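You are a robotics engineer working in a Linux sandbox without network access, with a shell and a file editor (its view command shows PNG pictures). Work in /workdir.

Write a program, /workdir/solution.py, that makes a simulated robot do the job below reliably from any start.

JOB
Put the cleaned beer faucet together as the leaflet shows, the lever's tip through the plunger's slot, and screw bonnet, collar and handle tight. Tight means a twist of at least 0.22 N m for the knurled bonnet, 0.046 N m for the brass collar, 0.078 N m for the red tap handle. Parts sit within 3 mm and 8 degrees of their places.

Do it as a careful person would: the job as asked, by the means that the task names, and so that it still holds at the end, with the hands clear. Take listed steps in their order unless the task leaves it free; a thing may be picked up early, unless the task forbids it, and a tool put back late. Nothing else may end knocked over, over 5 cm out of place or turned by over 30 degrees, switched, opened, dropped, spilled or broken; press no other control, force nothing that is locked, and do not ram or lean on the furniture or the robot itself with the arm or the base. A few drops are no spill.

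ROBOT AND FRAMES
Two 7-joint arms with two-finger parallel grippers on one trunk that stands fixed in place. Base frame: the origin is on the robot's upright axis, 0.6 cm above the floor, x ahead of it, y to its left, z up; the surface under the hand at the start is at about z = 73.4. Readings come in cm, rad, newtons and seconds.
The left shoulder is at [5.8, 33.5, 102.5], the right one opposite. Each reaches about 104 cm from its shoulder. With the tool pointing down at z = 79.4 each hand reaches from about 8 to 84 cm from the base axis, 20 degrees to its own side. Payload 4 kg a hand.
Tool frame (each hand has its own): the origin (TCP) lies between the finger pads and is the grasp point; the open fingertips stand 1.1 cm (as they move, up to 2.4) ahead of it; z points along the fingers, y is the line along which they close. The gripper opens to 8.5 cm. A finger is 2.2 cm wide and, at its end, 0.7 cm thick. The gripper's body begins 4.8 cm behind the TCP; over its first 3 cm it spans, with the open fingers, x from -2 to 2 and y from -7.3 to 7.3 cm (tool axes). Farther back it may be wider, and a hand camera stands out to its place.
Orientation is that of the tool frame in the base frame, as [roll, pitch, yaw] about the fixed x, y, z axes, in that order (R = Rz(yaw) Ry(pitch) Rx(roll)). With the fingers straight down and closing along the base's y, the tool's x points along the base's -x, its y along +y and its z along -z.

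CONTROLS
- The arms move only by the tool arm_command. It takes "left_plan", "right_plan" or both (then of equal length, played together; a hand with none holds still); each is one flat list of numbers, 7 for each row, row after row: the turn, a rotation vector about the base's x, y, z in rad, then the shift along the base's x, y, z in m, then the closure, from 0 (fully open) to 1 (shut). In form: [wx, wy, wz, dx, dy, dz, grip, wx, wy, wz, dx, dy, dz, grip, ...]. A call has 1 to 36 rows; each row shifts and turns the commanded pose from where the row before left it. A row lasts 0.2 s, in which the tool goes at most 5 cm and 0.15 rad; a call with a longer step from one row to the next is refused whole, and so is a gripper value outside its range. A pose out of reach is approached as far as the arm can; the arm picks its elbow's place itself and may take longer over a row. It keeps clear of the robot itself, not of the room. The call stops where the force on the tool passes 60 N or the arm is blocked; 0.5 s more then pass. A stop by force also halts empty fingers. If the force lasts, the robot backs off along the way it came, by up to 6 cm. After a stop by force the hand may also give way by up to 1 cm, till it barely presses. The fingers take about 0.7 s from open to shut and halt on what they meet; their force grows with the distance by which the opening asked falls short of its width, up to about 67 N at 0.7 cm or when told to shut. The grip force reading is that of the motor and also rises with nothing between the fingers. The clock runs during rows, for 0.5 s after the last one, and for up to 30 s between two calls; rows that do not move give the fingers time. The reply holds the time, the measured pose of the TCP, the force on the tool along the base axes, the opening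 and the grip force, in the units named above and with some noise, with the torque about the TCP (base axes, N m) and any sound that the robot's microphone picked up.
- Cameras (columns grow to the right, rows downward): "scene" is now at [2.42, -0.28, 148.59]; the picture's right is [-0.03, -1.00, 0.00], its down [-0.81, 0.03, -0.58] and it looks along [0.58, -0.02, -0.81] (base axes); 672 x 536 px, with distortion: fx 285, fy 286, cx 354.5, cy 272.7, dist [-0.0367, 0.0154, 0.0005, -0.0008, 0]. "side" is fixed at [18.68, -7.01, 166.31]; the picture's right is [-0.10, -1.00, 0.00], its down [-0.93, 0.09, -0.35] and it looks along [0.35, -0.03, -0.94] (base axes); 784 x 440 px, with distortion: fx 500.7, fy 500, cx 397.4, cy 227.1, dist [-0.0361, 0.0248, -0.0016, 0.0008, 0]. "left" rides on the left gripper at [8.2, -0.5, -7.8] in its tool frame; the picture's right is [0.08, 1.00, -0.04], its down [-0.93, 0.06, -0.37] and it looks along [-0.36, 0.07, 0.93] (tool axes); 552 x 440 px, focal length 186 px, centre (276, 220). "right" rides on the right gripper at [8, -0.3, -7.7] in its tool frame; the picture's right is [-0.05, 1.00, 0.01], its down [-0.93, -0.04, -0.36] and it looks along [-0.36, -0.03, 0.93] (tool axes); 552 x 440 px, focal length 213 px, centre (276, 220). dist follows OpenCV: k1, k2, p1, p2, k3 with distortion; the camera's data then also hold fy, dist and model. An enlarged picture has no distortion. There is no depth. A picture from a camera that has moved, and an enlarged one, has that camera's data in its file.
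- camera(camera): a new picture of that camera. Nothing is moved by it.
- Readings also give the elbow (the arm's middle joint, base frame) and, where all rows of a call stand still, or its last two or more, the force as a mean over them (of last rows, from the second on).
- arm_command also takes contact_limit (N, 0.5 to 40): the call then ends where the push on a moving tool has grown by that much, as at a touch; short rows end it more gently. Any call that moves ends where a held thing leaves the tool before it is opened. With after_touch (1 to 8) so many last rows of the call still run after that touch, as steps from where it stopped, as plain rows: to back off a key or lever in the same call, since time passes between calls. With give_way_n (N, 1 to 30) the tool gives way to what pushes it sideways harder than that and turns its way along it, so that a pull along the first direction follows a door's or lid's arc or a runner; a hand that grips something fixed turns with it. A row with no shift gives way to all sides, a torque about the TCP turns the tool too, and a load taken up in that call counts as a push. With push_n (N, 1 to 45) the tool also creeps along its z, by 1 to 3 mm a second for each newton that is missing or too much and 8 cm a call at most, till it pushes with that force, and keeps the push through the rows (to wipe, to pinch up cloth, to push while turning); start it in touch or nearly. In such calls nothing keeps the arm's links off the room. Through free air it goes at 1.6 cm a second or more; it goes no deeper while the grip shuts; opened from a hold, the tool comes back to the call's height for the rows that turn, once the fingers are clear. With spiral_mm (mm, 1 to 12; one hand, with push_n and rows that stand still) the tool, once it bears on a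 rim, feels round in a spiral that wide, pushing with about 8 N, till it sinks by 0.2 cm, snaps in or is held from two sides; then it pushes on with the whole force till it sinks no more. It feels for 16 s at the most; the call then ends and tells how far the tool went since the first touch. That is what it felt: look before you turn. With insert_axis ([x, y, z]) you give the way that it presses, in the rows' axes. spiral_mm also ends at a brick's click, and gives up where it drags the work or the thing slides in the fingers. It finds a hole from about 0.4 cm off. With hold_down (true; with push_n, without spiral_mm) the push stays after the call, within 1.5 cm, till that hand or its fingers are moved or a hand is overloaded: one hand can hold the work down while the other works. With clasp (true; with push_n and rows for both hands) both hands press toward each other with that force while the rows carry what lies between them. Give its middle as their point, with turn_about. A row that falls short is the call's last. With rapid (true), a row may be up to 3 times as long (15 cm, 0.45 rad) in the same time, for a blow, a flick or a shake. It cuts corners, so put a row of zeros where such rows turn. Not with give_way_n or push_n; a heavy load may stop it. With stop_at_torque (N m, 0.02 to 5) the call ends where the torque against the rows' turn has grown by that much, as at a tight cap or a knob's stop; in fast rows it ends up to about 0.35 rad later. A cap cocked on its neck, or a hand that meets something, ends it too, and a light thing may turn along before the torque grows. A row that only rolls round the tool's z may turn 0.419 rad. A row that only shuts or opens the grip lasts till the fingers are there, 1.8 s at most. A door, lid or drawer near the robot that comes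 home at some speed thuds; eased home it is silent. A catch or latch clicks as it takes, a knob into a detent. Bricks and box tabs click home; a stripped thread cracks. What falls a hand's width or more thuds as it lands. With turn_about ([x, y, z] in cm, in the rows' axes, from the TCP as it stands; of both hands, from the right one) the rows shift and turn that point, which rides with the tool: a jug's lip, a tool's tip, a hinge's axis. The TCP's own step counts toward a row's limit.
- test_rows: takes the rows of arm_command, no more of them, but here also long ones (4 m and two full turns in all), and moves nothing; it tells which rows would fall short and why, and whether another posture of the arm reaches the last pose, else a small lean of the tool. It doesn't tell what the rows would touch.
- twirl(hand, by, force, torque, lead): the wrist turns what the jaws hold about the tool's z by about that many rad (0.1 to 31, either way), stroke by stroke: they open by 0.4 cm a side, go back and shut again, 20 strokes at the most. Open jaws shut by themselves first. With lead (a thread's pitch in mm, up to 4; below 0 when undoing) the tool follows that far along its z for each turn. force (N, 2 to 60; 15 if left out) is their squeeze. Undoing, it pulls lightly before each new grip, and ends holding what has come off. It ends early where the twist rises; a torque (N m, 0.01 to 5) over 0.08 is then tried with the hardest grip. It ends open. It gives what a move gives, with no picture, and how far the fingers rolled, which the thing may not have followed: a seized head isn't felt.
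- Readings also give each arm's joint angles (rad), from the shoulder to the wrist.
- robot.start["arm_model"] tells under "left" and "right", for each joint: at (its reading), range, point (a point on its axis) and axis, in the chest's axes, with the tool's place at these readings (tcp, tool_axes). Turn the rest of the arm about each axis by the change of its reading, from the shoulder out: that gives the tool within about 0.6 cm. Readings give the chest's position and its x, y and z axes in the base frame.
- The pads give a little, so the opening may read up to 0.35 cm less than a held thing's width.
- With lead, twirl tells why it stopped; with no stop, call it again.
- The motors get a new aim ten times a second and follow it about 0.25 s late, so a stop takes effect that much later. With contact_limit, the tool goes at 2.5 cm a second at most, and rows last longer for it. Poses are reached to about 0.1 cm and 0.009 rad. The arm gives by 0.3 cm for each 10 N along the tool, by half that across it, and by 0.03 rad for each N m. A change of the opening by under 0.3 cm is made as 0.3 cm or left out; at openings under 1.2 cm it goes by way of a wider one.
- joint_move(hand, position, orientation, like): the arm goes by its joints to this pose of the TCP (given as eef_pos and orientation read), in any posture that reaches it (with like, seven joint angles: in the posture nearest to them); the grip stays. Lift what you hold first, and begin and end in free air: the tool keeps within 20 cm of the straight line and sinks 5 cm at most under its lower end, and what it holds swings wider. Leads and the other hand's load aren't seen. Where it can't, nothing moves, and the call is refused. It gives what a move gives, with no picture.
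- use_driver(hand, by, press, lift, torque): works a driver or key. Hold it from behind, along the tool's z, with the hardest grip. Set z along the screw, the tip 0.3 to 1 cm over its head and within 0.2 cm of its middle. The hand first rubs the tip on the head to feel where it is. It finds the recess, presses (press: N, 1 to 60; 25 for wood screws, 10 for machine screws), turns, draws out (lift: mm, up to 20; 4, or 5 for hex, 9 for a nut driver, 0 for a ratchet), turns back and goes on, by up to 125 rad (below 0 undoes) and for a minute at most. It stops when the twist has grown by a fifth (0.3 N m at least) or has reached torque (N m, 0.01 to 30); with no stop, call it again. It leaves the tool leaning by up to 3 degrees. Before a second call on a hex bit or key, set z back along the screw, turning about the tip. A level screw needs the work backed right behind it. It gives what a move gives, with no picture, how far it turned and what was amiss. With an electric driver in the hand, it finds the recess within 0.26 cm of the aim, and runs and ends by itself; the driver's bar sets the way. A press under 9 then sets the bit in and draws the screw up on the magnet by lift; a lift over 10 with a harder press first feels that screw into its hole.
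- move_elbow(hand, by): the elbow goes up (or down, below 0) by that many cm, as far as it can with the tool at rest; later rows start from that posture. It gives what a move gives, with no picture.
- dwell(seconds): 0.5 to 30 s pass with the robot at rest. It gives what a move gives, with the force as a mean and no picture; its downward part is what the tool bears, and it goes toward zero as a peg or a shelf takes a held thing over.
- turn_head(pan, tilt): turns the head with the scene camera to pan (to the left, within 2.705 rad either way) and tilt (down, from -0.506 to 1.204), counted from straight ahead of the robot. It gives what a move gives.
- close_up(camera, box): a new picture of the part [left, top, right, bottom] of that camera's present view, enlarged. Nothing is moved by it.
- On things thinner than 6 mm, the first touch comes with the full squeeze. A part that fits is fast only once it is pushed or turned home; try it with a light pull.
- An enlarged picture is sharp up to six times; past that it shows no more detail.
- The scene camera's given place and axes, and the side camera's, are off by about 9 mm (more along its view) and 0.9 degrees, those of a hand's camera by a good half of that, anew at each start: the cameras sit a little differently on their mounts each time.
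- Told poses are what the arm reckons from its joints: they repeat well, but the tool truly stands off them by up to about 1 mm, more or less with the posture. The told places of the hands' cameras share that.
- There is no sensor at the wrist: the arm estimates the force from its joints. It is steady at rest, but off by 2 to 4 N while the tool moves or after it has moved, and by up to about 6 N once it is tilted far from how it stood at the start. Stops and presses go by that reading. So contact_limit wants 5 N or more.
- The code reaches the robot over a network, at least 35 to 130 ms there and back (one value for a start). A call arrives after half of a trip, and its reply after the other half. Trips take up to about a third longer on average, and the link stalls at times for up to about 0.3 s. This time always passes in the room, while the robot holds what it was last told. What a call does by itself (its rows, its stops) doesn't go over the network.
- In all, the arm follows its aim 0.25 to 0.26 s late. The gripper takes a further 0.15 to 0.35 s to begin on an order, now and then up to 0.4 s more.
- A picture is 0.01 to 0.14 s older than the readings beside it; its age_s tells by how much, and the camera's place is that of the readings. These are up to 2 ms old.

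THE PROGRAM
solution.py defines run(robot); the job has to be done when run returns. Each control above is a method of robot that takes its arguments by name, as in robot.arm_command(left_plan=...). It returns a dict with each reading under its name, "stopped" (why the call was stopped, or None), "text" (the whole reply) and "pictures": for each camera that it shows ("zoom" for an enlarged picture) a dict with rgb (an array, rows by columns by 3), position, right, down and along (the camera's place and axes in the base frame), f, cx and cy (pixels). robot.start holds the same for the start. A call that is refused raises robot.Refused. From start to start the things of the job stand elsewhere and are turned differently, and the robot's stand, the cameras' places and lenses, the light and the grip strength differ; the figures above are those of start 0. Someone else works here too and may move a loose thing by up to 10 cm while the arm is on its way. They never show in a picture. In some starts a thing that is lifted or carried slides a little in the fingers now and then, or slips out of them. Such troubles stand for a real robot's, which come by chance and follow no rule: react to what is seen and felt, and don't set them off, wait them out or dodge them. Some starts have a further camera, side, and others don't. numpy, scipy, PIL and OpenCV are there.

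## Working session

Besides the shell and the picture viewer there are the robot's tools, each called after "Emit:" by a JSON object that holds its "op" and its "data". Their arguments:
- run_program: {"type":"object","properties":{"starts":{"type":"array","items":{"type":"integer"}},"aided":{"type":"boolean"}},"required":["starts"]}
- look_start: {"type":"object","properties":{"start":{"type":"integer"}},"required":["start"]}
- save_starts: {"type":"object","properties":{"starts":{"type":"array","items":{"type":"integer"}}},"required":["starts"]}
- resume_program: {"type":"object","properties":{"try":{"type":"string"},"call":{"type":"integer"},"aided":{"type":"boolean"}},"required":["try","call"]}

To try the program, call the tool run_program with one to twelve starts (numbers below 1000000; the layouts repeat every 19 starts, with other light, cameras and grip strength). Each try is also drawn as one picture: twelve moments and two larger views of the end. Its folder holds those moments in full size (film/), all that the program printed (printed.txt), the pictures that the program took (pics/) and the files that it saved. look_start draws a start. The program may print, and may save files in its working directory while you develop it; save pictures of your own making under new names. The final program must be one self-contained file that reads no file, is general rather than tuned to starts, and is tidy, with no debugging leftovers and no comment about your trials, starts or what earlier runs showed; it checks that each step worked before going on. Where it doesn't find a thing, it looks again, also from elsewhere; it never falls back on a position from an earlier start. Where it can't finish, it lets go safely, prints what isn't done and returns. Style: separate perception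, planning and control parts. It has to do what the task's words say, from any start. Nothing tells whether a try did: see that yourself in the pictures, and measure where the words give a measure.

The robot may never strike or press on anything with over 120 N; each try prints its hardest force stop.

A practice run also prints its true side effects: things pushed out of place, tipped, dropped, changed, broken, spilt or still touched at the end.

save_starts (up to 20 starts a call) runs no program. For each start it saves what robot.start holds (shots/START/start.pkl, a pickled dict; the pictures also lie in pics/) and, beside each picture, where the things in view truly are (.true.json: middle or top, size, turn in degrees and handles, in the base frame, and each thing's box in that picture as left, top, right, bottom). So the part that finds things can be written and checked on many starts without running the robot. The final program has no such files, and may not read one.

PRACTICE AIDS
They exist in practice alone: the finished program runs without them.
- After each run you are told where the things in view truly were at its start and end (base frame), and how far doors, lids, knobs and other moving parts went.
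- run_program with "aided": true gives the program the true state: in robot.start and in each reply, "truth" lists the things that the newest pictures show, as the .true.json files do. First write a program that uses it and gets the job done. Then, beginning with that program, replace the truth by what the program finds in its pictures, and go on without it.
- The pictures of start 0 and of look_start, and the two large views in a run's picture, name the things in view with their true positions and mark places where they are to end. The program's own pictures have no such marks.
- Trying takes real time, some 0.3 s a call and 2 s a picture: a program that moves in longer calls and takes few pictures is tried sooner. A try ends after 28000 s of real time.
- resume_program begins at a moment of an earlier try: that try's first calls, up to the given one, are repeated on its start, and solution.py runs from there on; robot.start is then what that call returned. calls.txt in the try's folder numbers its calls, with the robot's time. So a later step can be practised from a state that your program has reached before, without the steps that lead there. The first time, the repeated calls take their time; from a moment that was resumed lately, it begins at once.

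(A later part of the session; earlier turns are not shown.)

View /workdir/tmp/a.png

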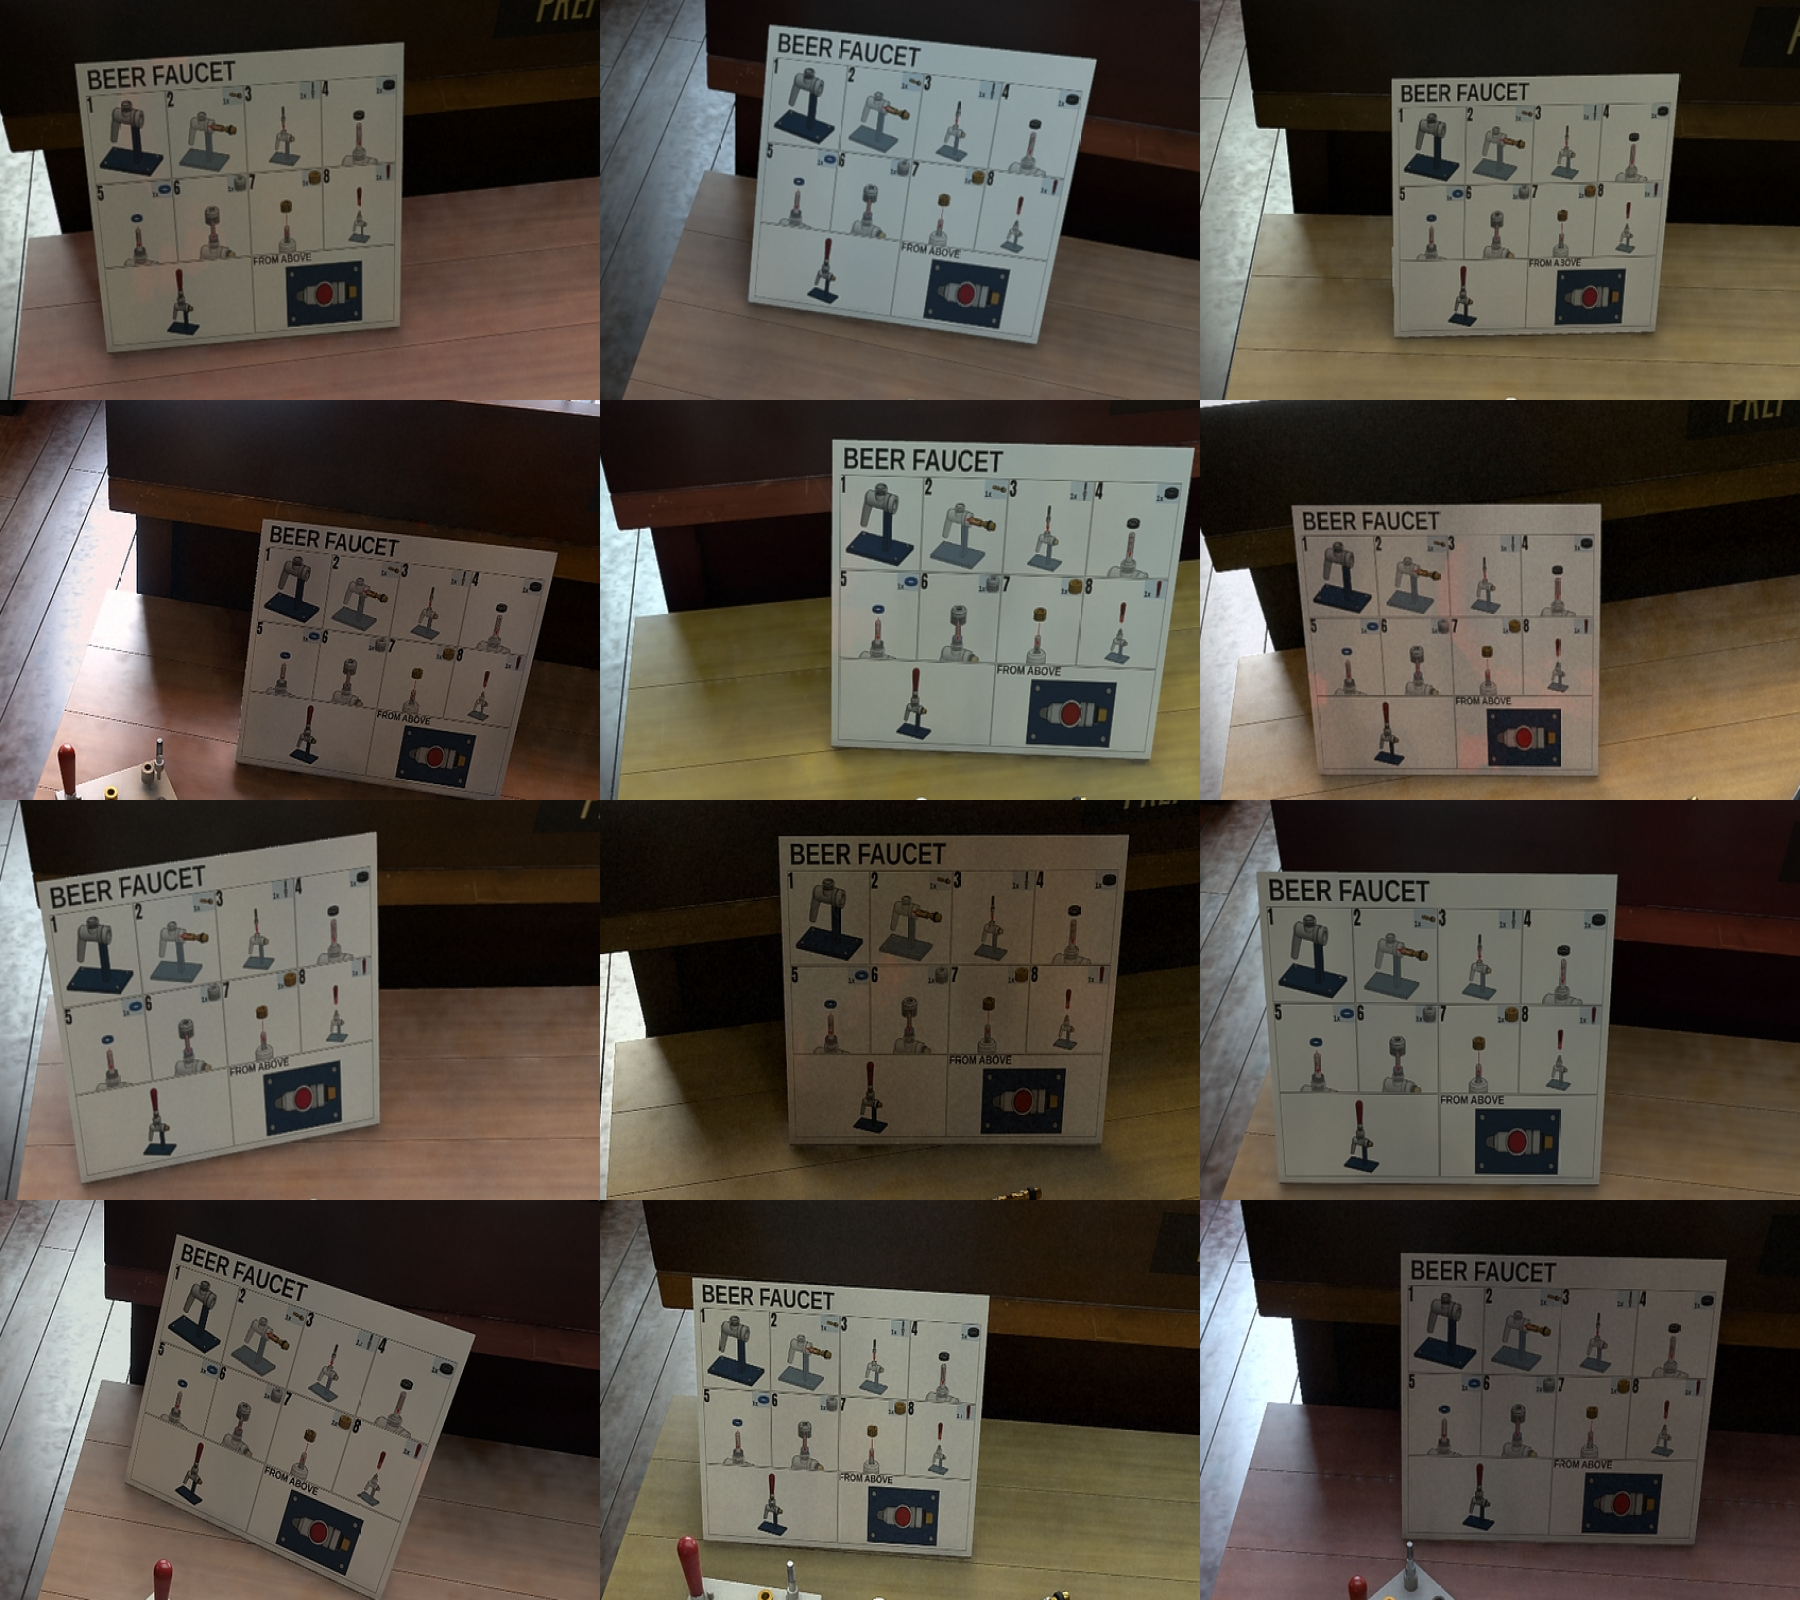

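Emit:
{"op": "run_program", "data": {"starts": [1011,1012,1013,1014,1015,1016,1017,1018,1019]}}

```text
start 1011: the program ran to its end; ended at 801 s after 253 calls; force stops 0; side effects: none; picture: runs/052_start1011/film.png
truly, at the start (base frame, cm): valve plunger middle [69.8, -23.8, 77.2], turned -65.0 degrees; ball lever middle [70.4, 10.3, 79.1], turned -99.0 degrees; black ball washer middle [64.4, 11.2, 76.8], turned 113.0 degrees; blue friction washer middle [65.4, 16.8, 76.7], turned 83.0 degrees; knurled bonnet middle [64.9, 23.1, 76.7], turned -153.0 degrees; brass collar middle [71.5, 14.3, 76.0], turned -95.0 degrees; red tap handle middle [71.9, 23.6, 79.8], turned 175.0 degrees; drying board middle [68.4, 16.5, 76.1], turned -99.0 degrees; plunger rest middle [69.4, -22.9, 75.8], turned -65.0 degrees
truly, at the end (base frame, cm): valve plunger middle [61.8, -2.8, 82.9], turned -95.0 degrees; ball lever middle [62.0, -1.1, 85.8], turned -90.0 degrees; black ball washer middle [62.0, -1.1, 85.7], turned 39.0 degrees; blue friction washer middle [62.0, -1.1, 86.2], turned 74.0 degrees; knurled bonnet middle [62.0, -1.1, 85.6], turned -148.0 degrees; brass collar middle [62.0, -1.1, 87.6], turned -23.0 degrees; red tap handle middle [62.0, -1.1, 92.5], turned -144.0 degrees; rubber bumper middle [45.0, -63.0, 75.6], turned -95.0 degrees; white spacer middle [50.9, -55.2, 76.4], turned -85.0 degrees; rubber bumper middle [53.0, -63.6, 75.6], turned -95.0 degrees; white spacer middle [51.3, -44.9, 76.4], turned -83.0 degrees; black rod grip middle [63.0, -64.4, 78.2], turned -95.0 degrees; scrap tray middle [62.7, -46.2, 75.9], turned -67.0 degrees; red player middle [42.0, -89.1, 75.6], turned -95.0 degrees; red player middle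 [49.9, -89.7, 75.6], turned -95.0 degrees
The knurled bonnet stands 0.57 N m.
The brass collar stands 0.22 N m.
The red tap handle stands 0.82 N m.
The faucet is together; bonnet, collar and handle are tight.

start 1012: the program ran to its end; ended at 822 s after 269 calls; force stops 0; side effects: none; picture: runs/052_start1012/film.png
truly, at the start (base frame, cm): valve plunger middle [61.4, -37.0, 76.2], turned -93.0 degrees; ball lever middle [73.4, 2.5, 77.9], turned -46.0 degrees; black ball washer middle [69.6, -1.3, 75.8], turned -25.0 degrees; blue friction washer middle [66.0, 2.5, 75.7], turned -36.0 degrees; knurled bonnet middle [63.7, 5.5, 75.7], turned -121.0 degrees; brass collar middle [69.9, 5.4, 75.1], turned -23.0 degrees; red tap handle middle [66.7, 8.9, 78.5], turned -97.0 degrees; drying board middle [67.8, 4.4, 75.1], turned -46.0 degrees; plunger rest middle [61.4, -36.1, 74.9], turned -93.0 degrees; white spacer middle [42.1, -49.8, 75.7], turned -150.0 degrees; scrap tray middle [56.8, -55.5, 75.1], turned -71.0 degrees; white spacer middle [44.6, -60.9, 75.7], turned -74.0 degrees
truly, at the end (base frame, cm): valve plunger middle [59.0, -9.4, 81.3], turned -94.0 degrees; ball lever middle [59.1, -7.9, 83.9], turned -89.0 degrees; black ball washer middle [59.1, -7.9, 83.9], turned -4.0 degrees; blue friction washer middle [59.1, -7.9, 84.2], turned -69.0 degrees; knurled bonnet middle [59.1, -7.9, 83.7], turned -24.0 degrees; brass collar middle [59.1, -7.9, 85.6], turned 120.0 degrees; red tap handle middle [59.1, -7.9, 89.9], turned 137.0 degrees; white spacer middle [44.6, -60.9, 75.7], turned -74.0 degrees; white spacer middle [42.1, -49.8, 75.7], turned -150.0 degrees; rubber bumper middle [45.5, -73.6, 74.7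], turned -101.0 degrees; scrap tray middle [56.8, -55.5, 75.1], turned -71.0 degrees; rubber bumper middle [50.1, -75.4, 74.7], turned -131.0 degrees; black rod grip middle [65.3, -71.6, 77.8], turned -100.0 degrees; plunger rest middle [61.4, -36.1, 74.9], turned -94.0 degrees
The knurled bonnet stands 0.58 N m.
The brass collar stands 0.29 N m.
The red tap handle stands 0.70 N m.
The faucet is together; bonnet, collar and handle are tight.

start 1013: the program ran to its end; ended at 881 s after 271 calls; force stops 0; side effects: none; picture: runs/052_start1013/film.png
truly, at the start (base frame, cm): valve plunger middle [59.6, -27.4, 77.3], turned -59.0 degrees; ball lever middle [55.9, 2.8, 79.2], turned -71.0 degrees; black ball washer middle [48.5, 6.5, 76.9], turned -96.0 degrees; blue friction washer middle [50.4, 1.0, 76.8], turned 123.0 degrees; knurled bonnet middle [45.7, 10.0, 76.8], turned 155.0 degrees; brass collar middle [52.2, 8.5, 76.1], turned 99.0 degrees; red tap handle middle [51.8, 16.3, 79.9], turned 180.0 degrees; plunger rest middle [59.1, -26.6, 76.0], turned -59.0 degrees; drying board middle [51.3, 7.3, 76.2], turned -71.0 degrees; scrap tray middle [69.5, -51.2, 76.1], turned -80.0 degrees; white spacer middle [50.1, -59.0, 76.5], turned -129.0 degrees
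truly, at the end (base frame, cm): valve plunger middle [62.2, -10.3, 82.9], turned -87.0 degrees; ball lever middle [62.1, -8.7, 85.8], turned -85.0 degrees; black ball washer middle [62.1, -8.7, 85.8], turned -127.0 degrees; blue friction washer middle [62.1, -8.7, 86.2], turned 119.0 degrees; knurled bonnet middle [62.1, -8.7, 85.6], turned -131.0 degrees; brass collar middle [62.1, -8.7, 87.6], turned -128.0 degrees; red tap handle middle [62.1, -8.7, 92.4], turned -155.0 degrees; white spacer middle [50.1, -59.0, 76.5], turned -129.0 degrees; white spacer middle [57.0, -66.2, 76.5], turned -103.0 degrees; rubber bumper middle [53.6, -72.2, 75.7], turned -87.0 degrees; rubber bumper middle [61.5, -71.8, 75.7], turned -87.0 degrees; scrap tray middle [69.5, -51.2, 76.1], turned -80.0 degrees; black rod grip middle [71.5, -71.2, 78.7], turned -87.0 degrees; plunger rest middle [59.2, -26.6, 76.0], turned -59.0 degrees
The knurled bonnet stands 0.99 N m.
Setback with the brass collar: the jaws closed to 1.5 cm, not to 2.0.
The brass collar stands 0.42 N m.
The red tap handle stands 1.09 N m.
The faucet is together; bonnet, collar and handle are tight.

start 1014: the program ran to its end; ended at 862 s after 278 calls; force stops 0; side effects: none; picture: runs/052_start1014/film.png
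truly, at the start (base frame, cm): valve plunger middle [50.1, -25.9, 77.2], turned -94.0 degrees; ball lever middle [61.7, 10.9, 78.9], turned -75.0 degrees; black ball washer middle [56.8, 9.5, 76.9], turned 108.0 degrees; blue friction washer middle [55.5, 14.6, 76.8], turned -74.0 degrees; knurled bonnet middle [53.3, 18.7, 76.8], turned 72.0 degrees; brass collar middle [61.1, 13.8, 76.2], turned -28.0 degrees; red tap handle middle [60.0, 22.5, 79.5], turned 4.0 degrees; plunger rest middle [50.2, -25.0, 76.0], turned -94.0 degrees; drying board middle [57.9, 15.2, 76.2], turned -75.0 degrees
truly, at the end (base frame, cm): valve plunger middle [58.5, -2.7, 82.2], turned -95.0 degrees; ball lever middle [58.6, -1.3, 84.8], turned -89.0 degrees; black ball washer middle [58.6, -1.2, 84.7], turned 103.0 degrees; blue friction washer middle [58.6, -1.3, 85.1], turned -94.0 degrees; knurled bonnet middle [58.6, -1.3, 84.5], turned 64.0 degrees; brass collar middle [58.6, -1.3, 86.3], turned 132.0 degrees; red tap handle middle [58.6, -1.3, 90.6], turned 121.0 degrees; white spacer middle [37.7, -59.6, 76.7], turned -134.0 degrees; rubber bumper middle [44.1, -65.6, 75.9], turned -42.0 degrees; rubber bumper middle [51.4, -63.9, 75.9], turned -71.0 degrees; white spacer middle [46.1, -44.3, 76.7], turned -64.0 degrees; black rod grip middle [58.6, -62.3, 79.0], turned -134.0 degrees; scrap tray middle [54.1, -52.7, 76.4], turned -68.0 degrees; red player middle [37.8, -89.1, 76.0], turned -95.0 degrees; red player middle [45.8, -89.8, 76.0], turned -95.0 degrees; plunger rest middle [50.2, -25.0, 76.0], turned -93.0 degrees
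The knurled bonnet stands 0.69 N m.
Setback with the brass collar: the brass collar isn't where it was.
The brass collar stands 0.21 N m.
The red tap handle stands 0.75 N m.
The faucet is together; bonnet, collar and handle are tight.

start 1015: the program ran to its end; ended at 973 s after 316 calls; force stops 0; side effects: none; picture: runs/052_start1015/film.png
truly, at the start (base frame, cm): valve plunger middle [77.9, -14.0, 76.3], turned -100.0 degrees; ball lever middle [61.5, 29.1, 78.2], turned -60.0 degrees; black ball washer middle [54.6, 27.4, 75.9], turned -101.0 degrees; blue friction washer middle [54.0, 33.3, 75.8], turned 127.0 degrees; knurled bonnet middle [52.9, 40.3, 75.8], turned -177.0 degrees; brass collar middle [60.2, 34.9, 75.1], turned 128.0 degrees; red tap handle middle [57.5, 38.3, 78.9], turned 166.0 degrees; drying board middle [56.8, 33.6, 75.2], turned -81.0 degrees
truly, at the end (base frame, cm): valve plunger middle [66.2, 9.6, 81.9], turned -83.0 degrees; ball lever middle [66.0, 11.3, 84.8], turned -79.0 degrees; black ball washer middle [66.0, 11.3, 84.7], turned -90.0 degrees; blue friction washer middle [66.0, 11.3, 85.1], turned 161.0 degrees; knurled bonnet middle [66.0, 11.4, 84.5], turned -138.0 degrees; brass collar middle [66.0, 11.3, 86.5], turned 173.0 degrees; red tap handle middle [66.0, 11.3, 91.3], turned -130.0 degrees; white spacer middle [56.0, -50.9, 75.5], turned -135.0 degrees; rubber bumper middle [60.5, -52.5, 74.7], turned -84.0 degrees; white spacer middle [57.9, -35.7, 75.5], turned -51.0 degrees; rubber bumper middle [68.5, -51.7, 74.7], turned -84.0 degrees; drying board middle [56.7, 33.6, 75.2], turned -82.0 degrees; red player middle [62.3, -78.7, 74.8], turned -84.0 degrees; red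 player middle [70.2, -77.9, 74.8], turned -84.0 degrees
The knurled bonnet stands 0.68 N m.
Setback with the brass collar: the jaws closed to 1.4 cm, not to 2.0.
The brass collar stands 0.29 N m.
The red tap handle stands 0.91 N m.
The faucet is together; bonnet, collar and handle are tight.

start 1016: the program ran to its end; ended at 859 s after 256 calls; force stops 0; side effects: none; picture: runs/052_start1016/film.png
truly, at the start (base frame, cm): valve plunger middle [53.3, -16.4, 77.0], turned -44.0 degrees; ball lever middle [57.3, 15.0, 78.9], turned -124.0 degrees; black ball washer middle [52.4, 18.2, 76.6], turned -123.0 degrees; blue friction washer middle [55.6, 23.2, 76.5], turned -128.0 degrees; knurled bonnet middle [57.7, 26.3, 76.5], turned 64.0 degrees; brass collar middle [58.5, 20.8, 75.8], turned 124.0 degrees; red tap handle middle [62.8, 22.6, 79.6], turned -134.0 degrees; plunger rest middle [52.6, -15.7, 75.7], turned -44.0 degrees; drying board middle [58.1, 21.5, 75.9], turned -124.0 degrees; white spacer middle [43.5, -45.6, 76.2], turned -84.0 degrees
truly, at the end (base frame, cm): valve plunger middle [61.9, -5.5, 82.6], turned -97.0 degrees; ball lever middle [62.1, -3.8, 85.6], turned -95.0 degrees; black ball washer middle [62.1, -3.8, 85.5], turned -176.0 degrees; blue friction washer middle [62.1, -3.8, 85.9], turned -124.0 degrees; knurled bonnet middle [62.1, -3.8, 85.3], turned 176.0 degrees; brass collar middle [62.1, -3.8, 87.4], turned -142.0 degrees; red tap handle middle [62.1, -3.8, 92.2], turned 65.0 degrees; white spacer middle [42.6, -57.7, 76.2], turned -98.0 degrees; rubber bumper middle [41.7, -64.6, 75.3], turned -98.0 degrees; white spacer middle [43.5, -45.6, 76.2], turned -84.0 degrees; rubber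 bumper middle [49.6, -65.7, 75.3], turned -98.0 degrees; black rod grip middle [59.5, -67.1, 78.1], turned -98.0 degrees; scrap tray middle [63.5, -56.9, 75.7], turned -140.0 degrees; red player middle [37.1, -90.5, 75.5], turned -98.0 degrees; red player middle [45.1, -91.6, 75.5], turned -98.0 degrees
The knurled bonnet stands 1.14 N m.
The brass collar stands 0.31 N m.
The red tap handle stands 0.76 N m.
The faucet is together; bonnet, collar and handle are tight.

start 1017: the program ran to its end; ended at 835 s after 271 calls; force stops 0; side effects: none; picture: runs/052_start1017/film.png
truly, at the start (base frame, cm): valve plunger middle [55.8, -19.6, 76.4], turned -103.0 degrees; ball lever middle [60.3, 22.6, 78.0], turned -79.0 degrees; black ball washer middle [54.1, 26.6, 76.0], turned -79.0 degrees; blue friction washer middle [55.2, 21.8, 75.9], turned -84.0 degrees; knurled bonnet middle [52.3, 31.9, 75.9], turned 152.0 degrees; brass collar middle [60.6, 25.5, 75.3], turned 105.0 degrees; red tap handle middle [59.6, 32.6, 78.6], turned 99.0 degrees; plunger rest middle [56.0, -18.7, 75.2], turned -103.0 degrees; drying board middle [56.8, 27.2, 75.4], turned -79.0 degrees
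truly, at the end (base frame, cm): valve plunger middle [61.0, -2.8, 81.3], turned -91.0 degrees; ball lever middle [61.1, -1.4, 83.9], turned -86.0 degrees; black ball washer middle [61.1, -1.4, 83.8], turned -13.0 degrees; blue friction washer middle [61.2, -1.4, 84.2], turned -122.0 degrees; knurled bonnet middle [61.1, -1.4, 83.7], turned 14.0 degrees; brass collar middle [61.1, -1.4, 85.5], turned -83.0 degrees; red tap handle middle [61.1, -1.4, 89.7], turned -120.0 degrees; white spacer middle [47.5, -57.0, 75.8], turned -92.0 degrees; rubber bumper middle [47.3, -64.0, 74.9], turned -92.0 degrees; white spacer middle [45.2, -45.4, 75.8], turned -125.0 degrees; rubber bumper middle [55.3, -64.2, 74.9], turned -92.0 degrees; scrap tray middle [61.8, -54.1, 75.4], turned -129.0 degrees; black rod grip middle [65.3, -64.5, 78.1], turned -92.0 degrees; red player middle [45.6, -90.3, 75.1], turned -92.0 degrees; red player middle [53.6, -90.5, 75.1], turned -92.0 degrees; drying board middle [56.7, 27.2, 75.4], turned -79.0 degrees
The knurled bonnet stands 0.92 N m.
The brass collar stands 0.26 N m.
The red tap handle stands 0.51 N m.
The faucet is together; bonnet, collar and handle are tight.

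start 1018: the program ran to its end; ended at 816 s after 273 calls; force stops 0; side effects: none; picture: runs/052_start1018/film.png
truly, at the start (base frame, cm): valve plunger middle [55.9, -30.3, 76.9], turned -109.0 degrees; ball lever middle [74.7, 6.2, 78.8], turned -73.0 degrees; black ball washer middle [68.8, 4.4, 76.5], turned 106.0 degrees; blue friction washer middle [67.2, 10.2, 76.4], turned -68.0 degrees; knurled bonnet middle [66.0, 14.3, 76.4], turned 160.0 degrees; brass collar middle [71.7, 12.5, 75.7], turned -123.0 degrees; red tap handle middle [70.9, 19.3, 79.5], turned -166.0 degrees; plunger rest middle [56.2, -29.3, 75.5], turned -109.0 degrees; drying board middle [70.1, 11.0, 75.8], turned -73.0 degrees
truly, at the end (base frame, cm): valve plunger middle [64.5, -14.3, 82.6], turned -104.0 degrees; ball lever middle [64.9, -12.6, 85.6], turned -101.0 degrees; black ball washer middle [65.0, -12.6, 85.6], turned 150.0 degrees; blue friction washer middle [65.0, -12.6, 86.0], turned -94.0 degrees; knurled bonnet middle [64.9, -12.7, 85.4], turned 123.0 degrees; brass collar middle [64.9, -12.6, 87.4], turned 114.0 degrees; red tap handle middle [64.9, -12.6, 92.4], turned 62.0 degrees; white spacer middle [36.0, -60.5, 76.2], turned -105.0 degrees; white spacer middle [42.1, -62.7, 76.2], turned -141.0 degrees; rubber bumper middle [37.2, -70.5, 75.2], turned -105.0 degrees; rubber bumper middle [45.0, -72.6, 75.2], turned -105.0 degrees; black rod grip middle [54.7, -75.1, 78.3], turned -105.0 degrees; scrap tray middle [61.9, -59.6, 75.7], turned -160.0 degrees; plunger rest middle [56.2, -29.3, 75.5], turned -108.0 degrees
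The knurled bonnet stands 1.04 N m.
The brass collar stands 0.53 N m.
The red tap handle stands 0.88 N m.
The faucet is together; bonnet, collar and handle are tight.

start 1019: the program ran to its end; ended at 841 s after 284 calls; force stops 0; side effects: none; picture: runs/052_start1019/film.png
truly, at the start (base frame, cm): valve plunger middle [57.9, -26.4, 76.1], turned -80.0 degrees; ball lever middle [64.3, 6.8, 77.7], turned -111.0 degrees; black ball washer middle [59.3, 8.9, 75.7], turned 72.0 degrees; blue friction washer middle [61.1, 13.7, 75.6], turned -100.0 degrees; knurled bonnet middle [62.2, 19.6, 75.6], turned -162.0 degrees; brass collar middle [67.4, 11.8, 75.0], turned 108.0 degrees; red tap handle middle [66.1, 15.1, 78.4], turned 143.0 degrees; plunger rest middle [57.7, -25.5, 74.9], turned -80.0 degrees; drying board middle [63.7, 12.7, 75.0], turned -111.0 degrees
truly, at the end (base frame, cm): valve plunger middle [65.4, -7.3, 81.1], turned -99.0 degrees; ball lever middle [65.6, -5.9, 83.7], turned -93.0 degrees; black ball washer middle [65.6, -5.8, 83.7], turned -7.0 degrees; blue friction washer middle [65.6, -5.9, 84.0], turned -177.0 degrees; knurled bonnet middle [65.6, -5.9, 83.5], turned -166.0 degrees; brass collar middle [65.6, -5.9, 85.3], turned -117.0 degrees; red tap handle middle [65.6, -5.9, 89.7], turned 53.0 degrees; rubber bumper middle [43.8, -66.2, 74.7], turned -99.0 degrees; white spacer middle [50.9, -58.3, 75.5], turned -120.0 degrees; white spacer middle [44.0, -47.1, 75.5], turned -85.0 degrees; rubber bumper middle [51.7, -67.5, 74.7], turned -99.0 degrees; black rod grip middle [61.6, -69.0, 77.4], turned -99.0 degrees; scrap tray middle [64.7, -48.8, 75.1], turned -45.0 degrees; red player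 middle [38.7, -92.0, 74.8], turned -99.0 degrees; red player middle [46.6, -93.3, 74.8], turned -99.0 degrees
The knurled bonnet stands 0.61 N m.
The brass collar stands 0.21 N m.
The red tap handle stands 0.63 N m.
The faucet is together; bonnet, collar and handle are tight.
```

```bash
cd /workdir && cat runs/052_start1013/printed.txt; awk '{print $1":"$2":"substr($4,1,3)}' runs/052_start1013/calls.txt | sed -n 140,215p | tr '\n' ' '; echo; ls runs/052_start1013/pics | grep png | sed 's/.png//' | tr '\n' ' '; sed -n 160,164p runs/052_start1013/calls.txt | cut -c1-200; grep -n "COLLAR" -A6 src/c_kit.py | head -60
```

```text
The knurled bonnet stands 0.99 N m.
Setback with the brass collar: the jaws closed to 1.5 cm, not to 2.0.
The brass collar stands 0.42 N m.
The red tap handle stands 1.09 N m.
The faucet is together; bonnet, collar and handle are tight.
140:359.6:clo 141:365.8:arm 142:366.8:arm 143:367.9:arm 144:368.9:arm 145:369.9:arm 146:371.6:arm 147:372.8:arm 148:374.4:arm 149:376.2:arm 150:377.4:arm 151:379.0:arm 152:380.8:arm 153:382.0:arm 154:383.6:arm 155:385.5:arm 156:386.7:arm 157:388.7:arm 158:390.5:arm 159:391.9:arm 160:393.7:arm 161:395.3:arm 162:396.7:arm 163:425.7:arm 164:425.8:clo 165:431.2:arm 166:431.3:clo 167:434.5:arm 168:435.5:arm 169:436.5:arm 170:438.1:arm 171:439.7:arm 172:441.1:arm 173:442.2:arm 174:446.8:arm 175:446.9:clo 176:447.0:clo 177:447.1:clo 178:447.2:clo 179:463.2:clo 180:471.2:clo 181:485.7:arm 182:485.8:clo 183:491.3:arm 184:491.4:clo 185:494.7:arm 186:496.8:arm 187:498.6:arm 188:504.2:arm 189:504.2:clo 190:505.4:arm 191:505.5:clo 192:505.6:clo 193:508.4:arm 194:511.1:arm 195:512.7:arm 196:514.1:arm 197:514.2:clo 198:515.8:arm 199:515.9:clo 200:518.0:arm 201:582.1:twi 202:582.2:clo 203:589.7:arm 204:590.7:arm 205:591.7:arm 206:592.6:arm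 207:593.6:arm 208:652.9:twi 209:653.0:clo 210:659.0:arm 211:660.0:arm 212:661.8:arm 213:663.0:arm 214:664.6:arm 215:666.4:arm 
000_left 000_right 000_scene 000_side 005_scene 006_zoom 007_zoom 008_zoom 009_zoom 014_zoom 015_zoom 017_zoom 023_zoom 024_zoom 027_zoom 029_zoom 031_zoom 034_zoom 037_zoom 039_zoom 041_zoom 045_zoom 047_zoom 054_zoom 056_zoom 057_zoom 064_zoom 066_zoom 069_zoom 076_zoom 078_zoom 079_zoom 090_zoom 093_zoom 095_zoom 103_zoom 105_zoom 106_zoom 108_zoom 110_zoom 111_zoom 117_zoom 120_zoom 122_zoom 130_zoom 132_zoom 133_zoom 140_zoom 142_zoom 145_zoom 151_zoom 153_zoom 154_zoom 159_zoom 162_zoom 168_zoom 194_zoom 196_zoom 205_zoom 206_zoom 207_zoom 208_zoom 209_zoom 211_zoom 213_zoom 216_zoom 221_zoom 223_zoom 224_zoom 229_zoom 231_zoom 236_zoom 244_zoom 259_zoom 261_zoom 268_zoom 270_zoom 271_zoom 278_zoom 280_zoom 286_zoom 293_zoom 160 393.7 s arm_command
161 395.3 s arm_command
162 396.7 s arm_command
163 425.7 s arm_command
164 425.8 s close_up
100:COLLAR = Part("brass collar", [
101-    Turned([(0.552, 0), (0.944, 0), (0.944, 1), (0.552, 1), (0.485, 0.92), (0.485, 0.08)])],
102-    looks_brass, width=1.88, hold=0.6, depth=0.42, seat=4.52, leeway=0.35, tight=3.87, torque=0.046, firm=0.19)
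103-HANDLE = Part("red tap handle", [
104-    Turned([(0, 0), (0.882, 0), (0.882, 1.218), (0.823, 1.218), (1.237, 6.9), (1.217, 7.3),
105-            (1.12, 7.57), (0.96, 7.785), (0.74, 7.94), (0.45, 8.03), (0, 8.05)])],
106-    looks_red, width=2.46, hold=6.9, depth=1.9, seat=5.5, leeway=0.27, tight=4.87, torque=0.078, firm=0.24)
107:PARTS = PLUNGER, LEVER, BLACK_WASHER, BLUE_WASHER, BONNET, COLLAR, HANDLE
108-WASHERS = BLACK_WASHER, BLUE_WASHER
109-
110-FAUCET = [
111-    block((-5.42, 5.42), (-3.41, 3.41), (-FAUCET_HEIGHT, PLATE_TOP)),
112-    block((1.01, 1.97), (-0.91, 0.91), (PLATE_TOP, -1)),
113-    *(stud(0.31, 0.22, (x, y, PLATE_TOP)) for x in (-4.55, 4.55) for y in (-2.565, 2.565)),
```

```bash
cd /workdir && ls runs/052_start1015/pics | grep png | sed 's/_zoom.png//' | tail -45 | tr '\n' ' '; python3 - <<'E'
import cv2,numpy as np,glob
def row(d,ns):
    out=[]
    for n in ns:
        im=cv2.resize(cv2.imread(f'runs/{d}/pics/{n}_zoom.png'),(330,330),interpolation=cv2.INTER_AREA); cv2.putText(im,n,(4,18),0,0.6,(0,255,255),2); out.append(im)
    return np.hstack(out)
ns=[f.split('/')[-1][:3] for f in sorted(glob.glob('runs/052_start1015/pics/*_zoom.png'))]
cv2.imwrite('tmp/a.png',row('052_start1013',['194','196','209','213','216']))
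E
```

```text
149 151 152 159 161 164 171 174 175 180 182 185 192 194 195 200 203 211 215 242 245 252 253 254 255 256 257 260 262 270 272 273 280 282 287 295 309 311 317 319 320 328 330 334 338 
```

View /workdir/tmp/a.png

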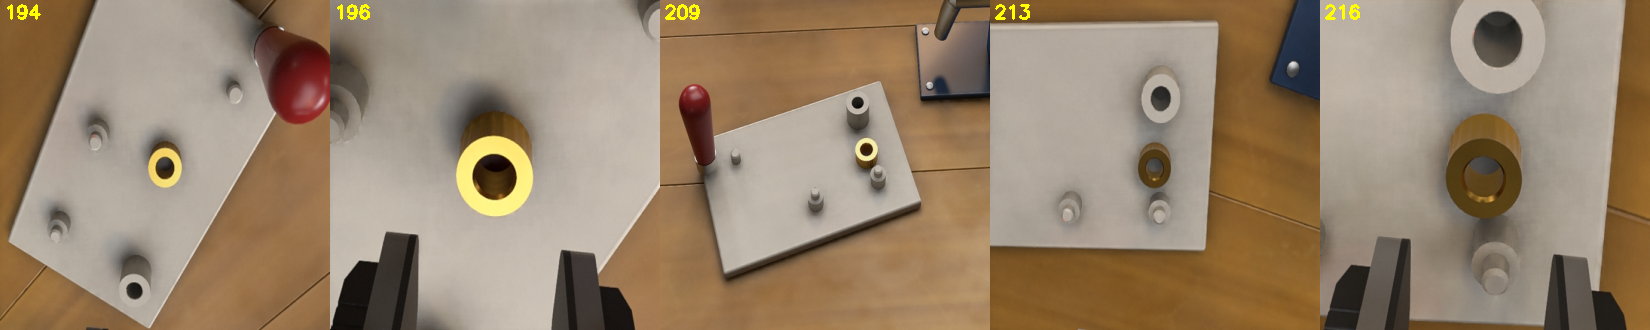

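```bash
cd /workdir && python3 - <<'E'
import cv2,numpy as np,glob
def tile(f,t):
    im=cv2.resize(cv2.imread(f),(290,290),interpolation=cv2.INTER_AREA); cv2.putText(im,t,(4,18),0,0.6,(0,255,255),2); return im
T=[tile(f'runs/052_start1015/pics/{n}_zoom.png','1015:'+n) for n in ['242','245','256','257','260','262']]
for d in sorted(glob.glob('runs/05[12]_*')):
    T.append(tile(sorted(glob.glob(d+'/pics/*_zoom.png'))[-1],d[-4:]))
cv2.imwrite('tmp/a.png',np.vstack([np.hstack(T[i:i+6]) for i in range(0,24,6)]))
E
```

```text
(no output)
```

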